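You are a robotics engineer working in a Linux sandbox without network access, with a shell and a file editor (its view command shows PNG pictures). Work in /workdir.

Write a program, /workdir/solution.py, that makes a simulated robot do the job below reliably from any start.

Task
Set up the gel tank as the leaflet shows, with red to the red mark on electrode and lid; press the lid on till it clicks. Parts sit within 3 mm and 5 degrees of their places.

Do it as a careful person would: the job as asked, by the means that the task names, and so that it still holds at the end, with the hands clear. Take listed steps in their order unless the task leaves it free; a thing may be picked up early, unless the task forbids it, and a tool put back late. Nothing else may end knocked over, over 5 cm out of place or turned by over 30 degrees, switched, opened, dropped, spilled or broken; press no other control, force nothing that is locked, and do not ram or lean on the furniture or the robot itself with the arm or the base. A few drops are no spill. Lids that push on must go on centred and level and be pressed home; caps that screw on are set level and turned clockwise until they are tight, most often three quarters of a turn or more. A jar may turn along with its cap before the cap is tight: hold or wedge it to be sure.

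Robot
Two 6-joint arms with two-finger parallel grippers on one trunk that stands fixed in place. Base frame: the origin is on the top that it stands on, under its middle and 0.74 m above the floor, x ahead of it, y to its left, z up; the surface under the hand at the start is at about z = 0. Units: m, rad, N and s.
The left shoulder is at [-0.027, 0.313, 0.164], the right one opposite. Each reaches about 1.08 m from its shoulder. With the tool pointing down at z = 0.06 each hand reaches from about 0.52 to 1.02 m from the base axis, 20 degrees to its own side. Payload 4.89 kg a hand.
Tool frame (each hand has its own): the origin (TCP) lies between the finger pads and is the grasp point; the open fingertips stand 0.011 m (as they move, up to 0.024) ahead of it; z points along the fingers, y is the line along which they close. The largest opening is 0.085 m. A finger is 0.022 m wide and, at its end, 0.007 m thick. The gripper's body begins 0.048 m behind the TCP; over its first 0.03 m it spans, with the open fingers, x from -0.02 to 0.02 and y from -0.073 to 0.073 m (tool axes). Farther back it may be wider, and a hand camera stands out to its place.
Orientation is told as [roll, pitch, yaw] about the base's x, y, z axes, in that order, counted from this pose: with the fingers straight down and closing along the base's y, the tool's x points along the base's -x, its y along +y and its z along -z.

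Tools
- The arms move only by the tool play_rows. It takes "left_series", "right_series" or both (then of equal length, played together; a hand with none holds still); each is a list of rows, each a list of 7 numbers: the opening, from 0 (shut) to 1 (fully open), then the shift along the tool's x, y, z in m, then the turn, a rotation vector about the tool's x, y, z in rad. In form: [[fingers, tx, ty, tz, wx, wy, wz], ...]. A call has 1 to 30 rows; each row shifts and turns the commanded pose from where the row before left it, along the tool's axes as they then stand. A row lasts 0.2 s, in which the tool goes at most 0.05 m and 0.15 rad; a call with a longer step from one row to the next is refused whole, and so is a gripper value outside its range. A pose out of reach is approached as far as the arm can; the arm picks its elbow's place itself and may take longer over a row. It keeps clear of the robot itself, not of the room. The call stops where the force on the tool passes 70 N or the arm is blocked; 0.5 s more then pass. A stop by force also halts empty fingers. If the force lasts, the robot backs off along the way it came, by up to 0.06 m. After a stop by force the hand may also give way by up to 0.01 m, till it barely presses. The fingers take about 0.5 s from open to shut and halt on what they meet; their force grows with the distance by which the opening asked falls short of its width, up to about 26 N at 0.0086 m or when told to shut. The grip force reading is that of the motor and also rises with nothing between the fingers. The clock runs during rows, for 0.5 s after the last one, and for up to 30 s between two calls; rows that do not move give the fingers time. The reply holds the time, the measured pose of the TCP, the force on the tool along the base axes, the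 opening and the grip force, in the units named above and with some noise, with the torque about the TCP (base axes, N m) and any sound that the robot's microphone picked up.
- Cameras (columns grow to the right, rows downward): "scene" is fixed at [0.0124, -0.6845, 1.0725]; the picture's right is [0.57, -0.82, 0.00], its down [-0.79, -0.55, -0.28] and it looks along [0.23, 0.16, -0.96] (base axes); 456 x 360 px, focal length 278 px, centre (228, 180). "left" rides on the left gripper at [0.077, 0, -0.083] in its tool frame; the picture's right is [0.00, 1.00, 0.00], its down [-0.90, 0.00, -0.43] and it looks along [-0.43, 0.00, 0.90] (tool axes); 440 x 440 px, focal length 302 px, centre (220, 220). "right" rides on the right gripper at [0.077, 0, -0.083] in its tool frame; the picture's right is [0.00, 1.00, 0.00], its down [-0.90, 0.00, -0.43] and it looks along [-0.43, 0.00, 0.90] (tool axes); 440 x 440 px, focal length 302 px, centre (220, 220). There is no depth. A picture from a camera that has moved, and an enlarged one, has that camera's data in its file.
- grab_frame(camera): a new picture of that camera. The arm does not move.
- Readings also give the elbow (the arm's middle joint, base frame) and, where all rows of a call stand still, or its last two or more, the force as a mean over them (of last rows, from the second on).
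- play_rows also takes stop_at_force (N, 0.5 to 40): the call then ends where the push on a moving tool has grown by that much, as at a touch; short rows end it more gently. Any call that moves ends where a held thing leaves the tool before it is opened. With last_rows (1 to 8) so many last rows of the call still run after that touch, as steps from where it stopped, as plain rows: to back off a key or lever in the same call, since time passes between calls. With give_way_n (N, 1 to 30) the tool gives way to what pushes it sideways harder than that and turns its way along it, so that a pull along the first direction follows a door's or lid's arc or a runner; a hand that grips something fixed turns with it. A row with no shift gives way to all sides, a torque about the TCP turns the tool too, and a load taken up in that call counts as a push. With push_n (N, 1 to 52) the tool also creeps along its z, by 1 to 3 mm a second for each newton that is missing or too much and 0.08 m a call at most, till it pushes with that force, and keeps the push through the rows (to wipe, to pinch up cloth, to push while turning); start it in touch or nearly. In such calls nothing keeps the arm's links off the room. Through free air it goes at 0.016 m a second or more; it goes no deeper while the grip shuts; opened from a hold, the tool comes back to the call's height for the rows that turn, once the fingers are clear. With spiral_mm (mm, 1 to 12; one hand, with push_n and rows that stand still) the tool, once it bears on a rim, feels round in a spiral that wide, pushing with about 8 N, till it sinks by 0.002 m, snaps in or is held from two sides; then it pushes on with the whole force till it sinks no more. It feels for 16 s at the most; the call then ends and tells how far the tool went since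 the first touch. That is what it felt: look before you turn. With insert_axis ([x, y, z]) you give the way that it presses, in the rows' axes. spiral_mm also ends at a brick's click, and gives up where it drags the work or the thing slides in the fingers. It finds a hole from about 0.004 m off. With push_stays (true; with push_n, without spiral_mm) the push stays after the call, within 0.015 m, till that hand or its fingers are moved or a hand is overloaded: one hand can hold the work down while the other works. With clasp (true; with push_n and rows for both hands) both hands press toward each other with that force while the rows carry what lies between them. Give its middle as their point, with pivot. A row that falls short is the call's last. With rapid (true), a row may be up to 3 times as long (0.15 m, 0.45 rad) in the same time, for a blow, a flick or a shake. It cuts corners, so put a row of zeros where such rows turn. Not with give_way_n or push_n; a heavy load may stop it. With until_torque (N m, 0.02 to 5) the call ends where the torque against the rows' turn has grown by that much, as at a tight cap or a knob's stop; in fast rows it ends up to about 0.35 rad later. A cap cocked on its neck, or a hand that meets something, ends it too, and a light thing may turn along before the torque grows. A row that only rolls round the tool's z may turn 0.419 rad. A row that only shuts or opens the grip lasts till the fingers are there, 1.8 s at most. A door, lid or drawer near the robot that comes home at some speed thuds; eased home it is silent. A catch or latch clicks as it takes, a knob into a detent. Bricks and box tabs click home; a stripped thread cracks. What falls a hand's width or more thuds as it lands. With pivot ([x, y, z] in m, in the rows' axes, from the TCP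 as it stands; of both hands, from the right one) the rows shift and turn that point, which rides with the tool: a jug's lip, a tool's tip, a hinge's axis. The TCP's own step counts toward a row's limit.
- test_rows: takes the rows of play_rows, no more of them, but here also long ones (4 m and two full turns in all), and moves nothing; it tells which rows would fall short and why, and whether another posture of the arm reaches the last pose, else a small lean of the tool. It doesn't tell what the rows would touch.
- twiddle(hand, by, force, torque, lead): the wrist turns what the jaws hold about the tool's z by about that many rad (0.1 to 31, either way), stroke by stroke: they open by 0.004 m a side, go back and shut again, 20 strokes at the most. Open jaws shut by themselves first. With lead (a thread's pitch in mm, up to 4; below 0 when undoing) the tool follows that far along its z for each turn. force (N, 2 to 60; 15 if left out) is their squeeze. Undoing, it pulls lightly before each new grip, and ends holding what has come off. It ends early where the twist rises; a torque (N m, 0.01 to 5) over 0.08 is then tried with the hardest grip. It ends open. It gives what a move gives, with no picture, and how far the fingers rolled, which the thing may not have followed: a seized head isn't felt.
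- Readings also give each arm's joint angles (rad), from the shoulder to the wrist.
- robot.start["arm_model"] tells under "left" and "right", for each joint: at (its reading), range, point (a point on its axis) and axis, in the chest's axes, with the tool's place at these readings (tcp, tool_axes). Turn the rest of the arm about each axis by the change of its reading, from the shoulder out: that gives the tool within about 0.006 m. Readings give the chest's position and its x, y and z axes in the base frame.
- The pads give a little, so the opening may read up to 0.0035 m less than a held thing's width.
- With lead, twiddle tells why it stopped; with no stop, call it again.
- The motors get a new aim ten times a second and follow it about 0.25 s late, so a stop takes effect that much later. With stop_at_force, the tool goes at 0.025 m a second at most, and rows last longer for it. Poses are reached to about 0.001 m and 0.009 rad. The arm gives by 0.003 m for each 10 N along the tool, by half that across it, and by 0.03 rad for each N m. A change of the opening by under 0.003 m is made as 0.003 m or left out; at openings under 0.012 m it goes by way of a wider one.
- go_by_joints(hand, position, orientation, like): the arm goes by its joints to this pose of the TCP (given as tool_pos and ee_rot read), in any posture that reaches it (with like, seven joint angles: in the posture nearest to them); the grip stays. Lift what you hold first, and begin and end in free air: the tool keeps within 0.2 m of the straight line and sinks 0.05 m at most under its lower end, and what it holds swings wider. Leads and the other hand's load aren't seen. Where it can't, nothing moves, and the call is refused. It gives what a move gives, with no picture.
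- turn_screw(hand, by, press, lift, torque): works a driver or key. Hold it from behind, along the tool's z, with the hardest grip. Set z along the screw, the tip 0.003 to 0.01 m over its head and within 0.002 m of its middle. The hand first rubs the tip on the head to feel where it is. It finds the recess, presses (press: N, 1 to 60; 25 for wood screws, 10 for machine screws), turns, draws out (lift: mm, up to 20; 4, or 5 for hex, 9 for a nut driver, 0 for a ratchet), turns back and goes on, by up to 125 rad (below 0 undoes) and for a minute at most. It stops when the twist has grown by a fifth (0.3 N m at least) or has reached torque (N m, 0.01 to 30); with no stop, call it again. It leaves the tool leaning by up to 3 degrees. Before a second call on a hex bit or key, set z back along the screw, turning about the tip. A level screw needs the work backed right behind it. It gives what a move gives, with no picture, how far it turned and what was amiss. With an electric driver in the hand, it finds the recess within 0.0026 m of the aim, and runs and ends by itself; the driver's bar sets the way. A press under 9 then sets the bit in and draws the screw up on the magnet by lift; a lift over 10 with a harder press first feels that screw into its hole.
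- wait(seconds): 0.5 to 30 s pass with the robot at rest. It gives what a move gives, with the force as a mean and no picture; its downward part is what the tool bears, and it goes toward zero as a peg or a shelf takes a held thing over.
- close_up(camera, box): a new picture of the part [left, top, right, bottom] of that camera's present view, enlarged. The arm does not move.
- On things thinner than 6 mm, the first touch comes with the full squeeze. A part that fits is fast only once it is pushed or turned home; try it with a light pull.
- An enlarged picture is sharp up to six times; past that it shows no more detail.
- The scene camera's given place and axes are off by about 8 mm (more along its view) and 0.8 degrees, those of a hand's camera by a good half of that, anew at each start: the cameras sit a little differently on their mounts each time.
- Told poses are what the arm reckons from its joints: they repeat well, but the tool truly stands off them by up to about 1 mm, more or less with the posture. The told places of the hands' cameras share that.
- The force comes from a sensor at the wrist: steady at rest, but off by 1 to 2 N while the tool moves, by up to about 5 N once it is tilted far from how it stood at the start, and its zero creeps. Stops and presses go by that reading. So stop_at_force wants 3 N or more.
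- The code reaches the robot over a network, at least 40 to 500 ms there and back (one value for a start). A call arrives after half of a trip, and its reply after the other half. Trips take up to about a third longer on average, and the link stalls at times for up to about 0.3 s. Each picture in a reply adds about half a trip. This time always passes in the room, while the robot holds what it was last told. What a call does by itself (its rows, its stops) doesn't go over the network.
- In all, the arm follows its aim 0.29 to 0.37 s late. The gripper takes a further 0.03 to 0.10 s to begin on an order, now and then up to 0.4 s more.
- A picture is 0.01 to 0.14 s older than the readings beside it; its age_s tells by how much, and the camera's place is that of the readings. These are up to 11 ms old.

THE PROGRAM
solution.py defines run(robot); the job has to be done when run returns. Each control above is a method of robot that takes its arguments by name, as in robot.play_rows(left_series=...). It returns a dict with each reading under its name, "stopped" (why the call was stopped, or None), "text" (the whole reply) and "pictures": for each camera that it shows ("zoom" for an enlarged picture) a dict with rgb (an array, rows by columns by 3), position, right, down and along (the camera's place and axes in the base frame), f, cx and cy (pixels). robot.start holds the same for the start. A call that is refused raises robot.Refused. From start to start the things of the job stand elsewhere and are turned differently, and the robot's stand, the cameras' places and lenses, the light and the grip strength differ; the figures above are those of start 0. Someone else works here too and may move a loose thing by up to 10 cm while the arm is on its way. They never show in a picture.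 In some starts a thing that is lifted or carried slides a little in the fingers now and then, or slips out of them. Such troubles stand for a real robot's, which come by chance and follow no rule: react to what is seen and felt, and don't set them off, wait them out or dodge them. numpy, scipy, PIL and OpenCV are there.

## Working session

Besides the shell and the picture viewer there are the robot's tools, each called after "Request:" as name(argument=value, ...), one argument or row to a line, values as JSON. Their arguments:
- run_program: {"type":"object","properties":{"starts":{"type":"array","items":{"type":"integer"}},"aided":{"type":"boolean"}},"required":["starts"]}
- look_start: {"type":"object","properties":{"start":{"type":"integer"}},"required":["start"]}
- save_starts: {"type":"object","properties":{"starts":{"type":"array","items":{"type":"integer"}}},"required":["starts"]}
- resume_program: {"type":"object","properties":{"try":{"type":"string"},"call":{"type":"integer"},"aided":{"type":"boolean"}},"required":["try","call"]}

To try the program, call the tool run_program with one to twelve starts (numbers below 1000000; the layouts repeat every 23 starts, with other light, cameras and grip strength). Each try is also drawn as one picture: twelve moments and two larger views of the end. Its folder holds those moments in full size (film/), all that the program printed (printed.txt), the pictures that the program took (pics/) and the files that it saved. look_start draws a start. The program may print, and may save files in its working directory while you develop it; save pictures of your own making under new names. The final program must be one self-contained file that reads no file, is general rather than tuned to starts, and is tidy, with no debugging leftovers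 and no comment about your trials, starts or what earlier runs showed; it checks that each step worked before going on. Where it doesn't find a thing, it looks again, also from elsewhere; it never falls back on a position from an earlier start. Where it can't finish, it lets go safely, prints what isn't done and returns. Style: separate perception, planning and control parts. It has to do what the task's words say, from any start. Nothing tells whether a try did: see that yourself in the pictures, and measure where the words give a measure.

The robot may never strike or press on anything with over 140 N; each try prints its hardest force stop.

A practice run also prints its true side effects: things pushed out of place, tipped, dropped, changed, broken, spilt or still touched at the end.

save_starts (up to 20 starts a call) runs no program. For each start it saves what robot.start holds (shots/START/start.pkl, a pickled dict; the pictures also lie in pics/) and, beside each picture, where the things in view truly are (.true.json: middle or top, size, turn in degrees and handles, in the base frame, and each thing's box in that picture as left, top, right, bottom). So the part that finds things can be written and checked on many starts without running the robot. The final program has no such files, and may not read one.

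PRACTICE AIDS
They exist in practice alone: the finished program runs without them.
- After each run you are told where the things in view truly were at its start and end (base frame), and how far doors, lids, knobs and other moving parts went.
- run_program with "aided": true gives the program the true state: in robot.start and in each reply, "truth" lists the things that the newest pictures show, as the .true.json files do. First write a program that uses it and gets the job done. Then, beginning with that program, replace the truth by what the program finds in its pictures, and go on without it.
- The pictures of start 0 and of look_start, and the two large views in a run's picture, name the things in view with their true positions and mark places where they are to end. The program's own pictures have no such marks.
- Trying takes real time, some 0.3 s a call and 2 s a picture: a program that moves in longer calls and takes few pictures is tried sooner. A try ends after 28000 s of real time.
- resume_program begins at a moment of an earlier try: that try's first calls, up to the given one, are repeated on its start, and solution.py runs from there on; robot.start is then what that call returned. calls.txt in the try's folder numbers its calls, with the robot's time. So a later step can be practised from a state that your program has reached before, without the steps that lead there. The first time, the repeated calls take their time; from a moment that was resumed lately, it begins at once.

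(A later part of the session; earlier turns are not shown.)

```bash
cd /workdir; cat src/60_job.py
```

```text
class Setback(Exception):
    """A step did not go as planned; it can be tried again."""


class Stuck(Exception):
    """The job cannot go on."""


@dataclass
class Hold:
    """A part between the fingers."""
    thing: str
    pinch: Pinch
    part: np.ndarray        # the part in the tool's frame
    origin: np.ndarray      # where it was taken from

    @property
    def load(self):
        spheres = load_beads(SHAPES[self.thing])
        return np.c_[carry(self.part, spheres[:, :3]), spheres[:, 3]]


def disc(middle, radius):
    """Points on and round a spot on the bench."""
    return (middle[0], middle[1], 0.02) + np.array([(0, 0, 0)] + [(x, y, 0) for x, y in circle(0, radius)])


class Job:
    """Looks over the bench and puts the parts into the tank with the nearer hand."""

    ATTEMPTS = 14
    TOUCH = 10.0            # N, for setting a part down
    PRESS = 55.0            # N, the most that the lid is pressed with
    NUDGES = ((0, 0), (0, 0), (1.3, 0), (-1.3, 0), (0, 1.3), (0, -1.3))   # mm, from try to try

    def __init__(self, robot):
        camera = camera_frame(robot.start["pictures"]["scene"])
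        self.focus = camera[:3, 3] - camera[:3, 2] * camera[2, 3] / camera[2, 2]
        names = ("left", "right") if self.focus[1] > 0 else ("right", "left")
        self.hand, self.idle = (Hand(robot, name) for name in names)
        self.scene, self.hold, self.clicked = Scene(), None, False
        self.places, self.homes, self.attempts = self.scene.places, {}, Counter()
        self.planner = Planner(self.hand, self.idle, self.places)

    # -- moving and looking --

    @property
    def load(self):
        return self.hold and self.hold.load

    def guard(self, stopped):
        """Passes on why a call stopped, unless the held part has been lost."""
        if "left the tool" in (stopped or ""):
            self.hand.wait()
        if self.hold and self.hand.gap < 0.0012:
            thing, spot = self.hold.thing, self.hand.pose[:3, 3]
            far = np.linalg.norm((spot - self.hold.origin[:3, 3])[:2]) > 0.05
            self.places[thing] = flat_frame(*spot[:2]) if far else self.hold.origin
            self.hold = None
            raise Setback(f"the {thing} slipped out of the fingers")
        return stopped

    def travel(self, goal):
        """Brings the hand to a tool frame through free air; False if it can't."""
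        for _ in range(2):
            path = self.planner.path(goal, self.load)
            if path is None:
                return False
            stopped = self.guard(self.hand.follow(path))
            if not stopped:
                return True
            if "blocked" in stopped or "force" in stopped:
                break
        return False

    def picture(self, points=None, past_load=False):
        """A picture from where the hand is; with past_load, what it holds is masked out."""
        hand, hold = self.hand, self.hold
        masked = hold and past_load and not SHAPES[hold.thing].clear
        load = [carry(hold.part, SHAPES[hold.thing].hull)] if masked else []
        links = hand.arm.body(hand.posture, hand.gap)
        centres, radii = join(links["foot"], links["shoulder"], links["upper"], self.planner.idle_body())
        return Picture(hand.shoot(points), self.scene.eye, hand.pose, hand.gap, (centres[0], radii), load)

    def look(self, points, distance, taken=(), heading=None, pitch=0.35):
        """A list with a picture of the points, from another side than those taken."""
        if not self.hold:
            self.hand.opening = FULL_OPENING
        heading = yaw_of(self.hand.pose[:3, :3] @ DOWN) if heading is None else heading
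        axes, spots = rot(2, heading) @ rot(1, pitch) @ DOWN, [picture.camera[:3, 3] for picture in taken]
        for tool in self.planner.viewpoints(points, distance, axes, spots, self.load):
            if self.travel(tool):
                return [self.picture(points, past_load=True)]
        return []

    def look_round(self, points, distance, count):
        pictures = []
        for _ in range(count):
            pictures += self.look(points, distance, pictures)
        return pictures

    def outline(self, thing, margin=0.0):
        """Corners of a box round a thing at its known place."""
        return carry(self.places[thing], corners(SHAPES[thing].bounds + [[0], [margin]]))

    def roam(self, middle, reach, count):
        """Pictures from high up, each from where most of the bench that is still unseen shows."""
        ticks = np.arange(-0.75, 0.76, 0.05)
        cells = middle + np.array(list(itertools.product(ticks, ticks, [0.02])))
        weights = np.exp(-(np.linalg.norm(cells - middle, axis=1) / reach) ** 4)
        cells, weights, taken = cells[weights > 0.02], weights[weights > 0.02], []
        for _ in range(count):
            if any(self.travel(tool) for tool in self.planner.lookouts(cells, weights, taken, self.load)):
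                picture = self.picture(past_load=True)
                weights = weights * (1 - 0.85 * self.planner.overview(self.hand.pose, cells)[0])
                taken.append(picture.camera[:3, 3])
                yield picture

    # -- getting to know the bench --

    def get_ready(self):
        """Lifts both hands over all that stands on the bench, and draws the idle arm in."""
        for hand in (self.hand, self.idle):
            hand.opening = FULL_OPENING
            hand.follow([raised(hand.aim, max(UNSEEN_HEIGHT + 0.09 - hand.aim[2, 3], 0))])
        arm, posture = self.idle.arm, self.idle.posture
        self.idle.follow(arm.tools(np.linspace(posture, arm.drawn_up(posture), 12)[1:]))

    def survey(self):
        """Finds all things of the job."""
        scene, pictures, lookouts = self.scene, [], self.roam(self.focus, 0.5, 14)

        def look_out():
            picture = next(lookouts, None)
            if picture is None:
                raise Stuck("not all things of the job were found")
            scene.eye.whites.append(bench_white(picture.rgb))
            pictures.append(picture)

        def seek(thing, radius, check):
            while not (scene.find(thing, pictures, self.focus, radius, leeway=0.08) and check(thing, pictures)):
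                self.places.pop(thing, None)
                look_out()

        for _ in range(3):
            look_out()
        seek("leaflet", 0.45, self.check_from_above)
        seek("tank", 0.65, self.calibrate)
        scene.confirm("leaflet", pictures, flat(0.004, 0.02))
        for thing in ("plate rack", "comb rack", "lid", "carrier"):
            seek(thing, 0.7, self.check_closely)

    def check_from_above(self, thing, pictures):
        """Makes sure of a large thing with more pictures from high up."""
        middle = self.places.pop(thing)[:3, 3]
        pictures += self.roam(middle, 0.22, 2)
        return self.scene.find(thing, pictures, middle, 0.35)

    def calibrate(self, thing, pictures):
        """Looks at the tank from all sides, near and far, to learn how the camera sits."""
        points, views = self.outline(thing, 0.01), []
        outward = self.places[thing][:3, 3] - self.hand.arm.shoulder
        for turn, pitch, distance in ((-1.9, 0.3, 0.33), (-1.7, 0.0, 0.2), (0.0, 0.2, 0.25),
                                      (1.7, 0.0, 0.2), (1.9, 0.3, 0.33)):
            views += self.look(points, distance, (), np.arctan2(outward[1], outward[0]) + turn, pitch)
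        pictures += views
        return len(views) > 2 and self.scene.calibrate(views)

    def check_closely(self, thing, pictures):
        """Makes sure of a thing from near by; of a rack, also of what stands in it."""
        views = []
        for _ in range(3):
            views += self.look(self.outline(thing, 0.04), 0.3, views)
            if views and (self.scene.fill_rack(thing, views) if thing in RACKS
                          else self.scene.find(thing, views, self.places[thing][:3, 3], 0.15)):
                return True
        pictures += views
        return False

    def check_tank(self):
        """Pictures of the tank from two sides; if it has been moved, it is first found again."""
        pictures = self.look_round(self.outline("tank"), 0.26, 2)
        if self.clicked or self.scene.confirm("tank", pictures, flat(0.003, 0.015)):
            return pictures
        self.search_for("tank")
        return self.look_round(self.outline("tank"), 0.26, 2)

    def search_for(self, thing):
        """Looks about a thing's last known place, and then farther off, till it is found."""
        scene, middle = self.scene, self.places[thing][:3, 3] * (1, 1, 0)

        def found(radius):
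            if SHAPES[thing].probes and scene.find(thing, pictures, middle, radius):
                return self.check_closely(thing, [])
            return (thing != "tank" and scene.hunt(thing, pictures, middle, radius)
                    and scene.settle(thing, self.look_round(self.outline(thing, 0.01), 0.22, 3)))

        pictures = self.look(disc(middle, 0.12), 0.34)
        for radius, distance in ((0.12, 0.34), (0.12, 0.3), (0.2, 0.44), (0.2, 0.44)):
            pictures += self.look(disc(middle, radius), distance, pictures)
            if pictures and found(radius + 0.1):
                return
        for picture in self.roam(middle, 0.4, 6):
            pictures.append(picture)
            if found(0.5):
                return
        raise Stuck(f"the {thing} was not found again")

    # -- handling a part --

    def plan(self, thing, aside):
        """How to bring a part to its seat if it is due, or else to a place from which it can be."""
        pose = self.places[thing]
        move = not aside and thing in self.scene.due() and self.planner.move_to_seat(thing, pose)
        if move:
            return move, True
        bare = self.scene.bare(list(self.roam(pose[:3, 3] * (1, 1, 0), 0.3, 2)), pose[:3, 3])
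        move = self.planner.move_to_stopover(thing, pose, self.homes.get(thing, pose), bare)
        if not move:
            self.planner.barred.clear()
            raise Setback(f"the {thing} can't be reached")
        return move, False

    def take(self, thing, move):
        """Checks a part's place from close by, grips it and lifts it."""
        hand, planned = self.hand, self.places[thing]
        hand.opening = move.pinch.opening
        if not self.travel(backed_off(planned @ move.grasp)):
            self.planner.barred.append(planned @ move.grasp)
            raise Setback(f"the way to the {thing} is not free")
        if not self.scene.confirm(thing, [self.picture(self.outline(thing, 0.005))], flat(0.002, 0.03)):
            self.planner.barred.append(planned @ move.grasp)
            raise Setback(f"the {thing} is not where it was")
        tool = self.places[thing] @ move.grasp
        hand.line(backed_off(tool))
        stopped = hand.line(tool, 0.005, stop_at_force=7) or hand.true_up()
        if stopped and apart(hand.pose, tool)[0] > 0.003:
            self.planner.barred.append(tool)
            self.step_back()
            raise Setback(f"the hand did not get down to the {thing}")
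        hand.set_opening(move.pinch.width + 0.004)
        floor = floor_under(thing, self.places[thing], self.places)
        if gap_to_bench(placed(finger_beads(move.pinch.width), tool))[0] < floor + 0.0035:
            self.feel_for_floor()
        hand.set_opening(0.0)
        if abs(hand.gap - move.pinch.width) > 0.002:
            self.let_go(move.pinch)
            raise Setback(f"the fingers missed the {thing}")
        self.hold = Hold(thing, move.pinch, inverse(move.grasp), self.places.pop(thing))
        self.homes.setdefault(thing, self.hold.origin)
        if self.guard(hand.line(raised(hand.aim, LIFT), 0.012)):
            self.planner.barred.append(tool)
            raise Setback(f"the {thing} did not come free")

    def feel_for_floor(self):
        """Sets the fingertips just over what a flat part lies on, so that they get all of its edge."""
        hand = self.hand
        hand.line(raised(hand.aim, -0.006), 0.001, stop_at_force=4)
        hand.line(raised(hand.pose, 0.0008))

    def step_back(self):
        """Draws the hand back along its fingers."""
        goal = backed_off(self.hand.aim)
        for _ in range(2):
            if not self.hand.line(goal, 0.012):
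                break

    def let_go(self, pinch):
        hand = self.hand
        hand.line(hand.pose)
        hand.set_opening(pinch.opening)
        self.hold = None
        self.step_back()

    def hover(self, goal):
        """Carries the held part to over a goal, and measures how it now sits in the fingers."""
        hand, hold = self.hand, self.hold
        if not self.travel(raised(goal @ inverse(hold.part), self.planner.headroom(hold.thing, goal))):
            self.planner.barred.append(goal @ inverse(hold.part))
            raise Setback(f"the {hold.thing} can't be brought over its place")
        guess = hand.pose @ hold.part
        pictures = [self.picture()]
        if SHAPES[hold.thing].bounds[1].max() < 0.04:
            pictures.append(self.picture(carry(guess, SHAPES[hold.thing].hull)))
        sighting = self.scene.in_hand(hold.thing, hold.pinch, guess, pictures)
        self.guard(hand.wait())
        if sighting.support < 0.45:
            raise Setback(f"the {hold.thing} does not sit in the fingers as it should")
        hold.part = inverse(pictures[0].tool) @ sighting.pose
        return pictures[0]

    def lower(self, goal):
        """Lowers the held part onto a goal till it touches; gives how far over it that is."""
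        hand, hold = self.hand, self.hold
        tool = goal @ inverse(hold.part)
        self.guard(hand.line(raised(tool, hand.aim[2, 3] - tool[2, 3])) or hand.true_up())
        self.guard(hand.line(raised(tool, -0.010), 0.004, stop_at_force=self.TOUCH))
        return hand.pose[2, 3] - tool[2, 3]

    def over_tank(self, seat):
        """Hovers over a seat, given in the tank's frame, and measures the tank; gives the seat."""
        for leeway in (0.0, 0.2, 0.3):
            picture = self.hover(self.places["tank"] @ seat)
            sighting = self.scene.tank_below(self.hold.thing, picture.tool @ self.hold.part, picture)
            if self.scene.accept("tank", sighting, leeway):
                return self.places["tank"] @ seat
            self.check_tank()
        raise Setback("the tank does not show under the hand")

    def insert(self, move):
        """Sets the held part into its seat; lifts it and tries again where it catches."""
        hand, hold = self.hand, self.hold
        seat = inverse(self.places["tank"]) @ move.goal
        for count, (x, y) in enumerate(self.NUDGES):
            if count == 2:
                self.check_tank()
            goal = self.over_tank(seat)
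            above, hand.sounds = hand.aim, ""
            height = self.lower(frame(self.places["tank"][:3, :3] @ (x, y, 0) * MM) @ goal)
            if hold.thing == "lid":
                home = self.clicked = self.press() if -0.005 < height < 0.008 else "snap" in hand.sounds
            else:
                home = -0.008 < height < max(0.005, move.drop + 0.002)
            if home:
                self.places[hold.thing] = goal
                self.let_go(hold.pinch)
                return
            self.guard(hand.line(raised(hand.aim, above[2, 3] - hand.aim[2, 3]), 0.012))
        raise Setback(f"the {hold.thing} does not go into its seat")

    def press(self):
        """Presses down on the lid, a little harder each time; True once it has clicked."""
        hand = self.hand
        for _ in range(30):
            if "snap" in hand.sounds or hand.force[2] > self.PRESS or hand.line(raised(hand.aim, -0.0015)):
                break
        return "snap" in hand.sounds

    def set_down(self, goal):
        """Puts the held part down outside the tank."""
        hold = self.hold
        self.hover(goal)
        if self.lower(goal) < -0.008:
            self.guard(self.hand.line(raised(self.hand.aim, LIFT), 0.012))
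            raise Setback(f"nothing bears the {hold.thing} there")
        self.places[hold.thing] = goal
        self.let_go(hold.pinch)

    def put_back(self):
        """Brings a part that is still held back to where it came from."""
        hold = self.hold
        if hold:
            try:
                self.travel(raised(hold.origin @ inverse(hold.part), LIFT))
                self.guard(self.hand.line(raised(self.hand.aim, -self.hand.aim[2, 3]), 0.004, stop_at_force=self.TOUCH))
            except Setback:
                return
            self.places[hold.thing] = self.hand.pose @ hold.part
            self.let_go(hold.pinch)

    def shift(self, thing, aside=False):
        """Moves a part once, and sees where it then is."""
        scene = self.scene
        self.attempts[thing] += 1
        if self.attempts[thing] > self.ATTEMPTS:
            raise Stuck(f"the {thing} could not be put in")
        try:
            move, direct = self.plan(thing, aside)
            self.take(thing, move)
            if direct:
                self.insert(move)
            else:
                self.set_down(move.goal)
            if not (self.clicked or scene.confirm(thing, [self.picture(self.outline(thing, 0.01))],
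                                                  (0.0008, 0.0008, 0.003, 0.02, 0.02, 0.02))):
                raise Setback(f"the {thing} is not where it was put")
        except Setback as setback:
            print(f"Looking again: {setback}.")
            self.put_back()
            self.search_for(thing)
        if self.clicked if thing == "lid" else scene.sits(thing):
            scene.seated.append(thing)

    def advance(self, thing):
        """Brings a part on its way; first clears what blocks it, undoing steps from the last on."""
        while other := self.planner.blocker(thing):
            if other in self.scene.seated:
                self.shift(self.scene.seated.pop(), aside=True)
            else:
                self.shift(other)
        self.shift(thing)

    def inspect(self, things):
        """Looks the tank over from two sides; parts that do not sit right count as loose again."""
        scene, pictures = self.scene, self.check_tank()
        for thing in things:
            if not (scene.confirm(thing, pictures, loose(0.0015, 0.02)) and scene.sits(thing)):
                self.search_for(thing)
                if not scene.sits(thing):
                    scene.seated.remove(thing)
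        return all(thing in scene.seated for thing in things)

    def do(self):
        """Goes through the leaflet's steps; the lid goes on once all else is seen to sit."""
        scene = self.scene
        self.get_ready()
        self.survey()
        while scene.due() != ["lid"] or not self.inspect(list(scene.seated)):
            self.advance(scene.due()[0])
        while scene.due():
            self.shift("lid")
        self.inspect(["lid"])

    def withdraw(self):
        """Puts down what is still held, and takes the hand clear of the work."""
        self.put_back()
        if "tank" in self.places:
            self.look(self.outline("tank"), 0.3)


def run(robot):
    job = Job(robot)
    try:
        job.do()
    except (Stuck, Setback, robot.Refused) as reason:
        print(f"Stopped: {reason}.")
    job.withdraw()
    left = [thing for thing in SEATS if thing not in job.scene.seated]
    print(f"Not done: {', '.join(left)}." if left else "The gel tank is set up and its lid has clicked.")
```

```bash
cd /workdir; cat src/45_planner.py
```

```text
# ---------------------------------------------------------------------------
# Planning: grasps, paths and viewpoints
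# ---------------------------------------------------------------------------

MAST = placed(np.vstack([beads((-0.01, 0, 0.05), (-0.16, 0, 0.80), 0.06, 13),
                         beads((0, -0.02, 0.08), (0, 0.02, 0.08), 0.09, 2),
                         beads((-0.16, 0, 0.85), (-0.08, 0, 1.0), 0.12, 3)]), np.eye(4))
FULL_OPENING = 0.085
UNSEEN_HEIGHT = 0.29    # nothing on the bench is taller
TRAVEL_HEIGHT = 0.09    # the hand and its load keep over this where they can
ROOMY = 0.035           # more clearance than this earns nothing
TIGHT = 0.005           # less clearance than this rules a pose out
FINGER_ROOM = 0.0018    # what the fingers keep from the things beside a part
STANDOFF = 0.05         # the hand comes to a part, and leaves it, along its fingers from this far
LIFT = 0.05
BEST_MERIT = 0.073


@cache
def load_beads(shape):
    """Spheres that fill a part, in its own frame."""
    middle, half = shape.bounds
    radius = np.clip(half.min(), 0.008, 0.014)
    inner = np.maximum(half - 0.8 * radius, 0)
    grid = np.array(list(itertools.product(*(np.linspace(-h, h, int(np.ceil(h / 0.013)) + 1) for h in inner))))
    filled = gap_to_boxes((middle + grid[:, None], 0.0), np.eye(4), shape.solids) < 0.8 * radius
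    return np.c_[middle + grid, np.full(len(grid), radius)][filled]


def backed_off(tool, distance=STANDOFF):
    return tool @ frame((0.0, 0.0, -distance))


def touching(points, pose, boxes):
    """Indices of the points that have no finger's room from boxes given in a frame."""
    local, found = carry(inverse(pose), points).T.copy(), []
    for middle, half in boxes:
        near = np.arange(len(points))
        for axis in (1, 0, 2):
            near = near[np.abs(local[axis, near] - middle[axis]) < half[axis] + FINGER_ROOM]
        outside = np.maximum(np.abs(local[:, near].T - middle) - half, 0)
        found.append(near[np.linalg.norm(outside, axis=1) < FINGER_ROOM])
    return np.concatenate(found) if found else []


@dataclass
class Grasps:
    """All ways of closing the fingers on one piece of a part."""
    frames: np.ndarray      # the tool in the part's frame
    families: np.ndarray    # alike but for their depth
    firmness: np.ndarray    # 0 to 1, by the area that the pads bear on
    levers: np.ndarray      # from the middle of that area to the part's middle


def fingertip_places(pinch, axes):
    """Families of places, from the piece's middle, for fingertips that are turned like the axes."""
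    half, (across, _, along) = pinch.piece[1], axes.T
    extent, thin = np.abs(along) @ half, half.argmin()
    for side in np.arange(-40, 41, 5) * MM:
        yield side * across + np.arange(-extent, extent + 0.01, 1.5 * MM)[:, None] * along
    if thin != pinch.axis and abs(along[thin]) > 0.45:
        # A plate that lies on its face leaves room only for the fingertips' lower corners.
        down, long = np.eye(3)[thin] * np.sign(along[thin]), 3 - thin - pinch.axis
        corner = 11 * MM * across * np.sign(np.round(across @ down, 6))
        for place in np.arange(-half[long] + 1.5 * MM, half[long], 2 * MM):
            yield [(half[thin] - MM) * down + place * np.eye(3)[long] - corner]


@cache
def grasps_on(shape, pinch):
    middle, half = pinch.piece
    closing, found = np.eye(3)[pinch.axis], []
    pad = np.array(list(itertools.product(np.arange(-10.5, 11), [0], -np.arange(0.5, 28)))) * MM
    for angle in np.radians(np.arange(0, 360, 7.5)):
        along = rot(pinch.axis, angle) @ np.roll(closing, 1)
        axes = np.c_[np.cross(closing, along), closing, along]
        for tips in map(np.array, fingertip_places(pinch, axes)):
            points, family = tips[:, None] + pad @ axes.T, len(found)
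            bearing = (np.abs(points) < half).all(axis=2)
            areas = bearing.sum(axis=1)
            for i in np.flatnonzero((areas >= 13) & ~bearing[:, pad[:, 2] < -0.026].any(axis=1)):
                found.append((frame(middle + tips[i] - finger_reach(pinch.width) * along, axes), family,
                              np.sqrt(min(areas[i] / 420, 1)) - 1e-5 * areas[i],
                              shape.bounds[0] - middle - points[i, bearing[i]].mean(axis=0)))
    columns = [np.array(column) for column in zip(*found)]
    fingers = np.vstack([finger_beads(pinch.opening), finger_beads(pinch.width, 2.5 * MM)])
    free = gap_to_boxes(placed(fingers, columns[0]), np.eye(4), shape.solids) > FINGER_ROOM
    return Grasps(*(column[free] for column in columns))


@dataclass
class Move:
    """One way to take a part and set it down."""
    pinch: Pinch
    grasp: np.ndarray       # the tool in the part's frame
    goal: np.ndarray        # the part's frame when it has been set down
    merit: float
    drop: float = 0.0       # how far over that the fingers may have to let go


def looking_at(target, distance, axes, camera):
    """The tool frame with these axes whose camera has the target in its picture's middle."""
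    camera = frame(axes=axes) @ camera
    return frame(target - distance * camera[:3, 2] - camera[:3, 3], axes)


class Planner:
    """Plans for the working hand among the things whose places are known."""

    def __init__(self, hand, idle, places):
        self.hand, self.idle, self.arm, self.places = hand, idle, hand.arm, places
        self.barred = []        # tool frames that turned out not to work
        self.random = np.random.default_rng(0)

    def idle_body(self):
        return join(*self.idle.arm.body(self.idle.posture, self.idle.gap).values())

    def clearance(self, q, gap, load=None, close=False):
        """Free space round the arm in each posture; -1 where the joints can't take it.

        The load is given as spheres in the base frame. With close, the fingers and
        the load are not held off the bench and the job's small things.
        """
        q = np.atleast_2d(q)
        result = np.full(len(q), -1.0)
        valid = self.arm.slack(q) > 0.04
        if not valid.any():
            return result
        body = self.arm.body(q[valid], gap)
        end = body["hand"]
        if load is not None:
            end = join(end, (np.broadcast_to(load[0], (len(q),) + load[0].shape[1:])[valid], load[1]))
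        outer = join(end, body["wrist"], body["fore"])
        moving = join(outer, body["upper"])
        bulky = outer[1] > (0.025 if close else 0.0)
        exposed = outer[0][:, bulky], outer[1][bulky]
        gaps = [gap_between(join(end, body["wrist"]), join(body["foot"], body["shoulder"])),
                gap_between(end, body["upper"]), gap_between((end[0][:, 4:], end[1][4:]), body["fore"]),
                gap_between(moving, MAST), gap_between(moving, self.idle_body()) - 0.015, gap_to_bench(exposed)]
        exposed = join(exposed, body["shoulder"], body["upper"])
        gaps += [gap_to_boxes(exposed, pose, [SHAPES[thing].bounds])
                 for thing, pose in self.places.items() if thing != "leaflet"]
        if "leaflet" in self.places:
            gaps.append(gap_to_leaflet(join(moving, body["shoulder"]), self.places["leaflet"]))
        else:
            gaps.append(gap_to_bench(outer) - UNSEEN_HEIGHT + ROOMY)
        result[valid] = np.min(gaps, axis=0)
        return result

    def room(self, tools, gap, load=None, close=False):
        return self.clearance(self.arm.postures(tools), gap, load, close)

    def path(self, goal, load=None):
        """Tool frames that lead to the goal clear of everything, or None.

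        The load is given as spheres in the tool's frame.
        """
        arm, gap, start = self.arm, self.hand.opening, self.hand.posture
        end = arm.postures(goal)[0]
        if not np.isfinite(end).all():
            return None
        riding = hand_beads(gap) if load is None else np.vstack([hand_beads(gap), load])

        def room(q):
            return self.clearance(q, gap, None if load is None else placed(load, arm.tools(q)))

        def sweep(stops):
            return np.vstack([np.linspace(a, b, int(np.abs(b - a).max() / 0.035) + 2)[1:]
                              for a, b in zip(stops[:-1], stops[1:])])

        def cost(stops):
            q = sweep(stops)
            tools = arm.tools(q)
            spots = np.vstack([self.hand.aim[:3, 3], tools[:, :3, 3]])
            strides = np.linalg.norm(np.diff(spots, axis=0), axis=1)
            due = np.minimum(ends[0] + 0.2 * np.linalg.norm(spots[1:] - spots[0], axis=1),
                             ends[1] + 0.2 * np.linalg.norm(spots[1:] - spots[-1], axis=1))
            free = room(q)
            if (free < np.minimum(due - 0.003, TIGHT)).any():
                return np.inf
            short = max(np.max(np.minimum(due, ROOMY) - free) - 0.003, 0)
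            low = np.maximum(TRAVEL_HEIGHT - gap_to_bench(placed(riding, tools)), 0) @ strides
            return 60 * short + 80 * low + 0.004 * len(q) + strides.sum()

        def lifted(q, height):
            """The posture with the hand raised, and nearer to the shoulder if need be."""
            tool = raised(arm.tools(q)[0], height)
            inward = unit((arm.shoulder - tool[:3, 3]) * (1, 1, 0))
            options = arm.postures([frame(inward * d) @ tool for d in np.arange(0, 0.3, 0.02)])
            return options[np.argmax(arm.slack(options) > 0.05)]

        def routes():
            yield [start, end]
            for height in (0.04, 0.1, 0.2, 0.32):
                for a, b in ((height, 0), (0, height), (height, height)):
                    yield [start, lifted(start, a), lifted(end, b), end]
            for _ in range(250):
                a, b = (lifted(q, self.random.choice((0, 0.03, 0.08, 0.15, 0.25))) for q in (start, end))
                via = a + (b - a) * self.random.uniform(0.1, 0.9)
                yield [start, a, via + self.random.normal(0, (0.3, 0.3, 0.4, 0.3, 0.1, 0.4)), b, end]

        ends = room(np.array([start, end]))
        if ends[1] < -0.004:
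            return None
        best, least = None, np.inf
        for count, stops in enumerate(routes()):
            value = cost(stops) if np.isfinite(stops).all() else np.inf
            if value < least:
                best, least = stops, value
            if least < (0.25 if count < 12 else 1.5 + count / 40):
                break
        if best is None:
            return None
        tools, kept = arm.tools(sweep(best)), [self.hand.aim]
        for tool, following in zip(tools[:-1], tools[1:]):
            distance, angle = apart(kept[-1], following)
            if distance > 0.045 or angle > 0.14:
                kept.append(tool)
        return kept[1:] + [goal]

    def headroom(self, thing, goal):
        """How far over a goal the part has to be to pass over all that stands near it."""
        hull = carry(goal, SHAPES[thing].hull)
        tops = [carry(pose, SHAPES[other].hull)[:, 2].max() for other, pose in self.places.items()
                if other not in (thing, "leaflet")
                and gap_to_boxes((hull[None], 0.0), pose, [SHAPES[other].bounds])[0] < 0.03]
        return max(max(tops, default=0.0) + 0.02 - hull[:, 2].min(), 0.035)

    def fitting(self, thing, pinch, pose):
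        """Which grasps on a part at a pose come from above and have room for the fingers, all the way in."""
        tools, hull = pose @ grasps_on(SHAPES[thing], pinch).frames, carry(pose, SHAPES[thing].hull)
        level = min(floor_under(thing, pose, self.places), hull[:, 2].min())
        obstacles = []
        for other, place in self.places.items():
            solids = SHAPES[other].solids
            if other not in (thing, "leaflet") and gap_to_boxes((hull[None], 0.0), place, solids)[0] < 0.16:
                tops = np.array([carry(place, corners(box))[:, 2].max() for box in solids])
                obstacles.append((place, np.array(solids)[tops > level + 0.002], tops.max()))
        free = tools[:, 2, 2] < -0.49
        for gap, back in [(pinch.width, 0.0)] + [(pinch.opening, back) for back in np.arange(0, STANDOFF, 0.007)]:
            fingers = placed(finger_beads(gap), backed_off(tools[free], back))[0]
            able = fingers[..., 2].min(axis=1) > level + 0.6 * MM
            for place, boxes, top in obstacles:
                rows, columns = np.nonzero((fingers[..., 2] < top + FINGER_ROOM) & able[:, None])
                able[rows[touching(fingers[rows, columns], place, boxes)]] = False
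            free[free] = able
        return free

    def room_at(self, thing, pinch, grasps, pose, height):
        """The arm's least clearance while it takes or leaves a part at a pose, for each grasp."""
        tools = pose @ grasps
        rooms = [self.room(tools, pinch.opening, close=True), self.room(backed_off(tools), pinch.opening, close=True)]
        for rise in (0.5 * height, height):
            load = placed(load_beads(SHAPES[thing]), raised(pose, rise))
            rooms.append(self.room(raised(tools, rise), pinch.width, load, close=True) + 0.003)
        for barred in self.barred:
            like = ((np.linalg.norm(tools[:, :3, 3] - barred[:3, 3], axis=1) < 0.012)
                    & (np.einsum("nij,ij->n", tools[:, :3, :3], barred[:3, :3]) > 2.95))
            rooms.append(np.where(like, -1.0, 1.0))
        return np.min(rooms, axis=0)

    def can_grip(self, thing):
        """Whether the hand can close on a part where it is."""
        pose = self.places[thing]
        for pinch in SHAPES[thing].pinches:
            grasps = grasps_on(SHAPES[thing], pinch).frames[self.fitting(thing, pinch, pose)]
            grasps = grasps[::len(grasps) // 100 + 1]
            if len(grasps) and any((self.room_at(thing, pinch, grasps @ turn, pose, LIFT) > TIGHT).any()
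                                   for turn in (UPRIGHT, HALF_TURN)):
                return True
        return False

    def blocker(self, thing):
        """A part that must go before this one can be gripped; None if none must, or that won't help."""
        hull, rest = (carry(self.places[thing], SHAPES[thing].hull)[None], 0.0), dict(self.places)
        near = sorted((other for other in SEATS if other not in (thing, "carrier")),
                      key=lambda other: gap_to_boxes(hull, rest[other], SHAPES[other].solids)[0])
        for other in [None] + near[:4]:
            rest.pop(other, None)
            if Planner(self.hand, self.idle, rest).can_grip(thing):
                return other
        return None

    def best_move(self, thing, pose, goals, memo=None):
        """The best way to bring a part from a pose to one of the goals in one go, or None."""
        shape, best, memo = SHAPES[thing], None, {} if memo is None else memo

        def fits(pinch, place):
            key = pinch, place.tobytes()
            if key not in memo:
                memo[key] = self.fitting(thing, pinch, place)
            return memo[key]

        for pinch, goal in itertools.product(shape.pinches, goals):
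            if best and best.merit > BEST_MERIT - pinch.penalty:
                continue
            options = grasps_on(shape, pinch)
            merits = 0.02 * options.firmness - pinch.penalty
            for place in (pose, goal):
                tilt = np.arccos(np.clip(-options.frames[:, :3, 2] @ place[2, :3], -1, 1))
                merits = merits - 0.012 * tilt - 0.12 * np.linalg.norm(options.levers @ place[:2, :3].T, axis=1)
            order = np.argsort(-merits)
            order = order[(fits(pinch, pose) & fits(pinch, goal))[order]]
            order = order[np.sort(np.unique(options.families[order], return_index=True)[1])][:90]
            if not len(order):
                continue
            grasps = np.concatenate([options.frames[order], options.frames[order] @ HALF_TURN])
            merits, room = np.tile(merits[order], 2), self.room_at(thing, pinch, grasps, pose, LIFT)
            able = room > TIGHT
            if able.any():
                there = self.room_at(thing, pinch, grasps[able], goal, self.headroom(thing, goal))
                room[able] = np.minimum(room[able], there)
            first, second = self.arm.postures(pose @ grasps), self.arm.postures(goal @ grasps)
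            merits += (np.minimum(room, ROOMY)
                       + 0.06 * np.minimum(np.minimum(self.arm.slack(first), self.arm.slack(second)), 0.3)
                       - 0.0006 * np.abs(first - second).max(axis=1)
                       - 0.0003 * np.abs(first - self.hand.posture).max(axis=1))
            i = np.argmax(np.where(room > TIGHT, merits, -np.inf))
            if room[i] > TIGHT and (best is None or merits[i] > best.merit):
                best = Move(pinch, grasps[i], goal, merits[i])
        return best

    def move_to_seat(self, thing, pose, memo=None):
        """The best move into the part's seat; it lets go a little over it if it must."""
        seats = SHAPES[thing].alike(seat_of(thing, self.places["tank"]))
        for drop in (0.0, 0.004, 0.008):
            move = self.best_move(thing, pose, [raised(seat, drop) for seat in seats], memo)
            if move:
                return Move(move.pinch, move.grasp, raised(move.goal, -drop), move.merit - 2 * drop, drop)
        return None

    def stopovers(self, thing, near, bare):
        """Poses in which a part can be put down on the bare bench, the nearer ones first."""
        shape, found = SHAPES[thing], []
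        rim = np.array([(x, y, 0) for x in np.linspace(-1, 1, 9) for y in np.linspace(-1, 1, 5)])
        for _ in range(1500):
            attitude = turned(2, self.random.uniform(-np.pi, np.pi)) @ shape.rests[self.random.integers(len(shape.rests))]
            hull = carry(attitude, shape.hull)
            spot = near[:2] + self.random.normal(0, self.random.choice((0.03, 0.12, 0.25)), 2)
            pose = frame((*spot - hull[:, :2].mean(axis=0), self.places["tank"][2, 3] - hull[:, 2].min())) @ attitude
            heading = turned(2, np.arctan2(-attitude[0, 1], attitude[1, 1]))
            half = np.ptp(carry(inverse(heading), hull), axis=0) / 2 + 0.025
            footprint = (*spot, 0.0) + carry(heading, rim * half)
            if 0.27 < np.linalg.norm(spot - self.arm.shoulder[:2]) < 0.8 and bare(footprint).all() and all(
                    gap_to_boxes((footprint[None], 0.0), place, [SHAPES[other].bounds])[0] > 0.005
                    for other, place in self.places.items() if other != thing):
                found.append(pose)
        found = found[:60]
        return sorted(found, key=lambda pose: np.linalg.norm(pose[:2, 3] - near[:2]))

    def move_to_stopover(self, thing, pose, home, bare):
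        """The best move to the part's first place, or one on the bench, from which its seat is well reached."""
        best, least, memo = None, -np.inf, {}
        vacant = all(gap_to_boxes(placed(load_beads(SHAPES[thing]), home), self.places[other], SHAPES[other].solids)[0] > 0
                     for other in SEATS)
        for count, stop in enumerate([home] * vacant + self.stopovers(thing, pose[:3, 3], bare)):
            first = self.best_move(thing, pose, SHAPES[thing].alike(stop), memo)
            if first and first.merit > least:
                second = self.move_to_seat(thing, first.goal, memo)
                merit = min(first.merit, second.merit) if second else first.merit - 1
                merit -= 0.03 * apart(pose, stop)[0]
                if merit > least:
                    best, least = first, merit
            if least > 0.045 - 0.001 * count:
                break
        return best

    def sight(self, tools, points):
        """Which points the hand's camera sees from each tool frame, with the fingers open."""
        tools = np.reshape(tools, (-1, 4, 4))
        cameras = tools @ self.hand.camera
        rays = points[None] - cameras[:, None, :3, 3]
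        local = rays @ cameras[:, :3, :3]
        u, v = (local[..., i] / np.maximum(local[..., 2], 1e-3) for i in (0, 1))
        seen = (np.maximum(np.abs(u), np.abs(v)) < 0.92 * self.hand.field) & (
            (v < 0.1) | (np.abs(u) < np.minimum(0.28, 0.55 - 0.7 * v)))
        body = self.arm.body(self.arm.postures(tools), FULL_OPENING)
        length, rays = np.linalg.norm(rays, axis=-1), unit(rays)
        for centres, radii in (body["foot"], body["shoulder"], body["upper"], self.idle_body(), MAST):
            towards = centres - cameras[:, None, :3, 3]
            along = rays @ towards.transpose(0, 2, 1)
            near = (towards ** 2).sum(-1)[:, None] - along ** 2 < radii ** 2
            seen &= ~(near & (along > 0) & (along < length[..., None])).any(axis=2)
        if "leaflet" in self.places:
            for t in np.linspace(0.3, 0.95, 8):
                spots = cameras[:, None, :3, 3] + rays * (length * t)[..., None]
                gaps = gap_to_leaflet((spots.reshape(-1, 1, 3), 0.0), self.places["leaflet"])
                seen &= gaps.reshape(seen.shape) > 0.003
        return seen

    def viewpoints(self, points, distance, axes, taken=(), load=None):
        """Tool frames that show the points, best if turned like the axes and away from views taken."""
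        target, heading = points.mean(axis=0), yaw_of(axes @ DOWN)
        like = looking_at(target, distance, axes, self.hand.camera)
        tools = np.array([like] + [
            looking_at(target, distance * far, rot(2, heading + yaw) @ rot(1, pitch) @ rot(0, roll) @ DOWN,
                       self.hand.camera)
            for yaw, pitch, roll, far in itertools.product(
                np.radians(np.arange(0, 360, 30)), (0.45, 0.2, 0.0, -0.2), (0.0, 0.3, -0.3), (1.0, 1.35))])
        room = self.room(tools, self.hand.opening, None if load is None else placed(load, tools))
        able = (room > 2 * TIGHT) & (gap_to_bench(placed(hand_beads(FULL_OPENING), tools)) > TRAVEL_HEIGHT)
        tools, room = tools[able], room[able]
        if not len(tools):
            return []
        cost = (np.array([0.1 * angle + 0.5 * far for far, angle in (apart(like, tool) for tool in tools)])
                + 1.5 * (1 - self.sight(tools, points).mean(axis=1))
                + 8 * (ROOMY - np.minimum(room, ROOMY))
                + 0.5 * (0.25 - np.minimum(self.arm.slack(self.arm.postures(tools)), 0.25)))
        rays = unit((tools @ self.hand.camera)[:, :3, 3] - target)
        for spot in taken:
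            cost += 1.2 * np.maximum(0.6 - np.linalg.norm(rays - unit(spot - target), axis=1), 0)
        return list(tools[np.argsort(cost)[:6]])

    def overview(self, tools, cells):
        """How well, from 0 to 1, each tool frame's camera shows the cells from above."""
        cameras = (np.reshape(tools, (-1, 4, 4)) @ self.hand.camera)[:, :3, 3]
        steep = unit(cameras[:, None] - cells[None])[..., 2]
        return self.sight(tools, cells) * np.clip((steep - 0.72) / 0.12, 0, 1)

    def lookouts(self, cells, weights, taken, load=None):
        """High tool frames, those that show most of the weighted cells from above first."""
        arm = self.arm
        tools = np.array([
            frame(arm.shoulder * (1, 1, 0) + rot(2, heading) @ (reach, arm.side * OFFSET, 0.43),
                  rot(2, heading + spin) @ rot(1, pitch) @ DOWN)
            for heading, reach, spin, pitch in itertools.product(
                np.radians(np.arange(-125, 126, 25)), (0.30, 0.45, 0.60), (0.0, 1.4, -1.4, 2.8, -2.8), (0.45, 0.2))])
        tools = tools[self.room(tools, FULL_OPENING, None if load is None else placed(load, tools)) > ROOMY]
        if not len(tools):
            return []
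        cameras = (tools @ self.hand.camera)[:, :3, 3]
        gain = self.overview(tools, cells) @ weights
        gain /= 1 + 0.06 * np.abs(arm.postures(tools) - self.hand.posture).max(axis=1)
        for spot in taken:
            gain *= np.clip(np.linalg.norm(cameras - spot, axis=1) / 0.12, 0.1, 1)
        return list(tools[np.argsort(-gain)[:6]])
```

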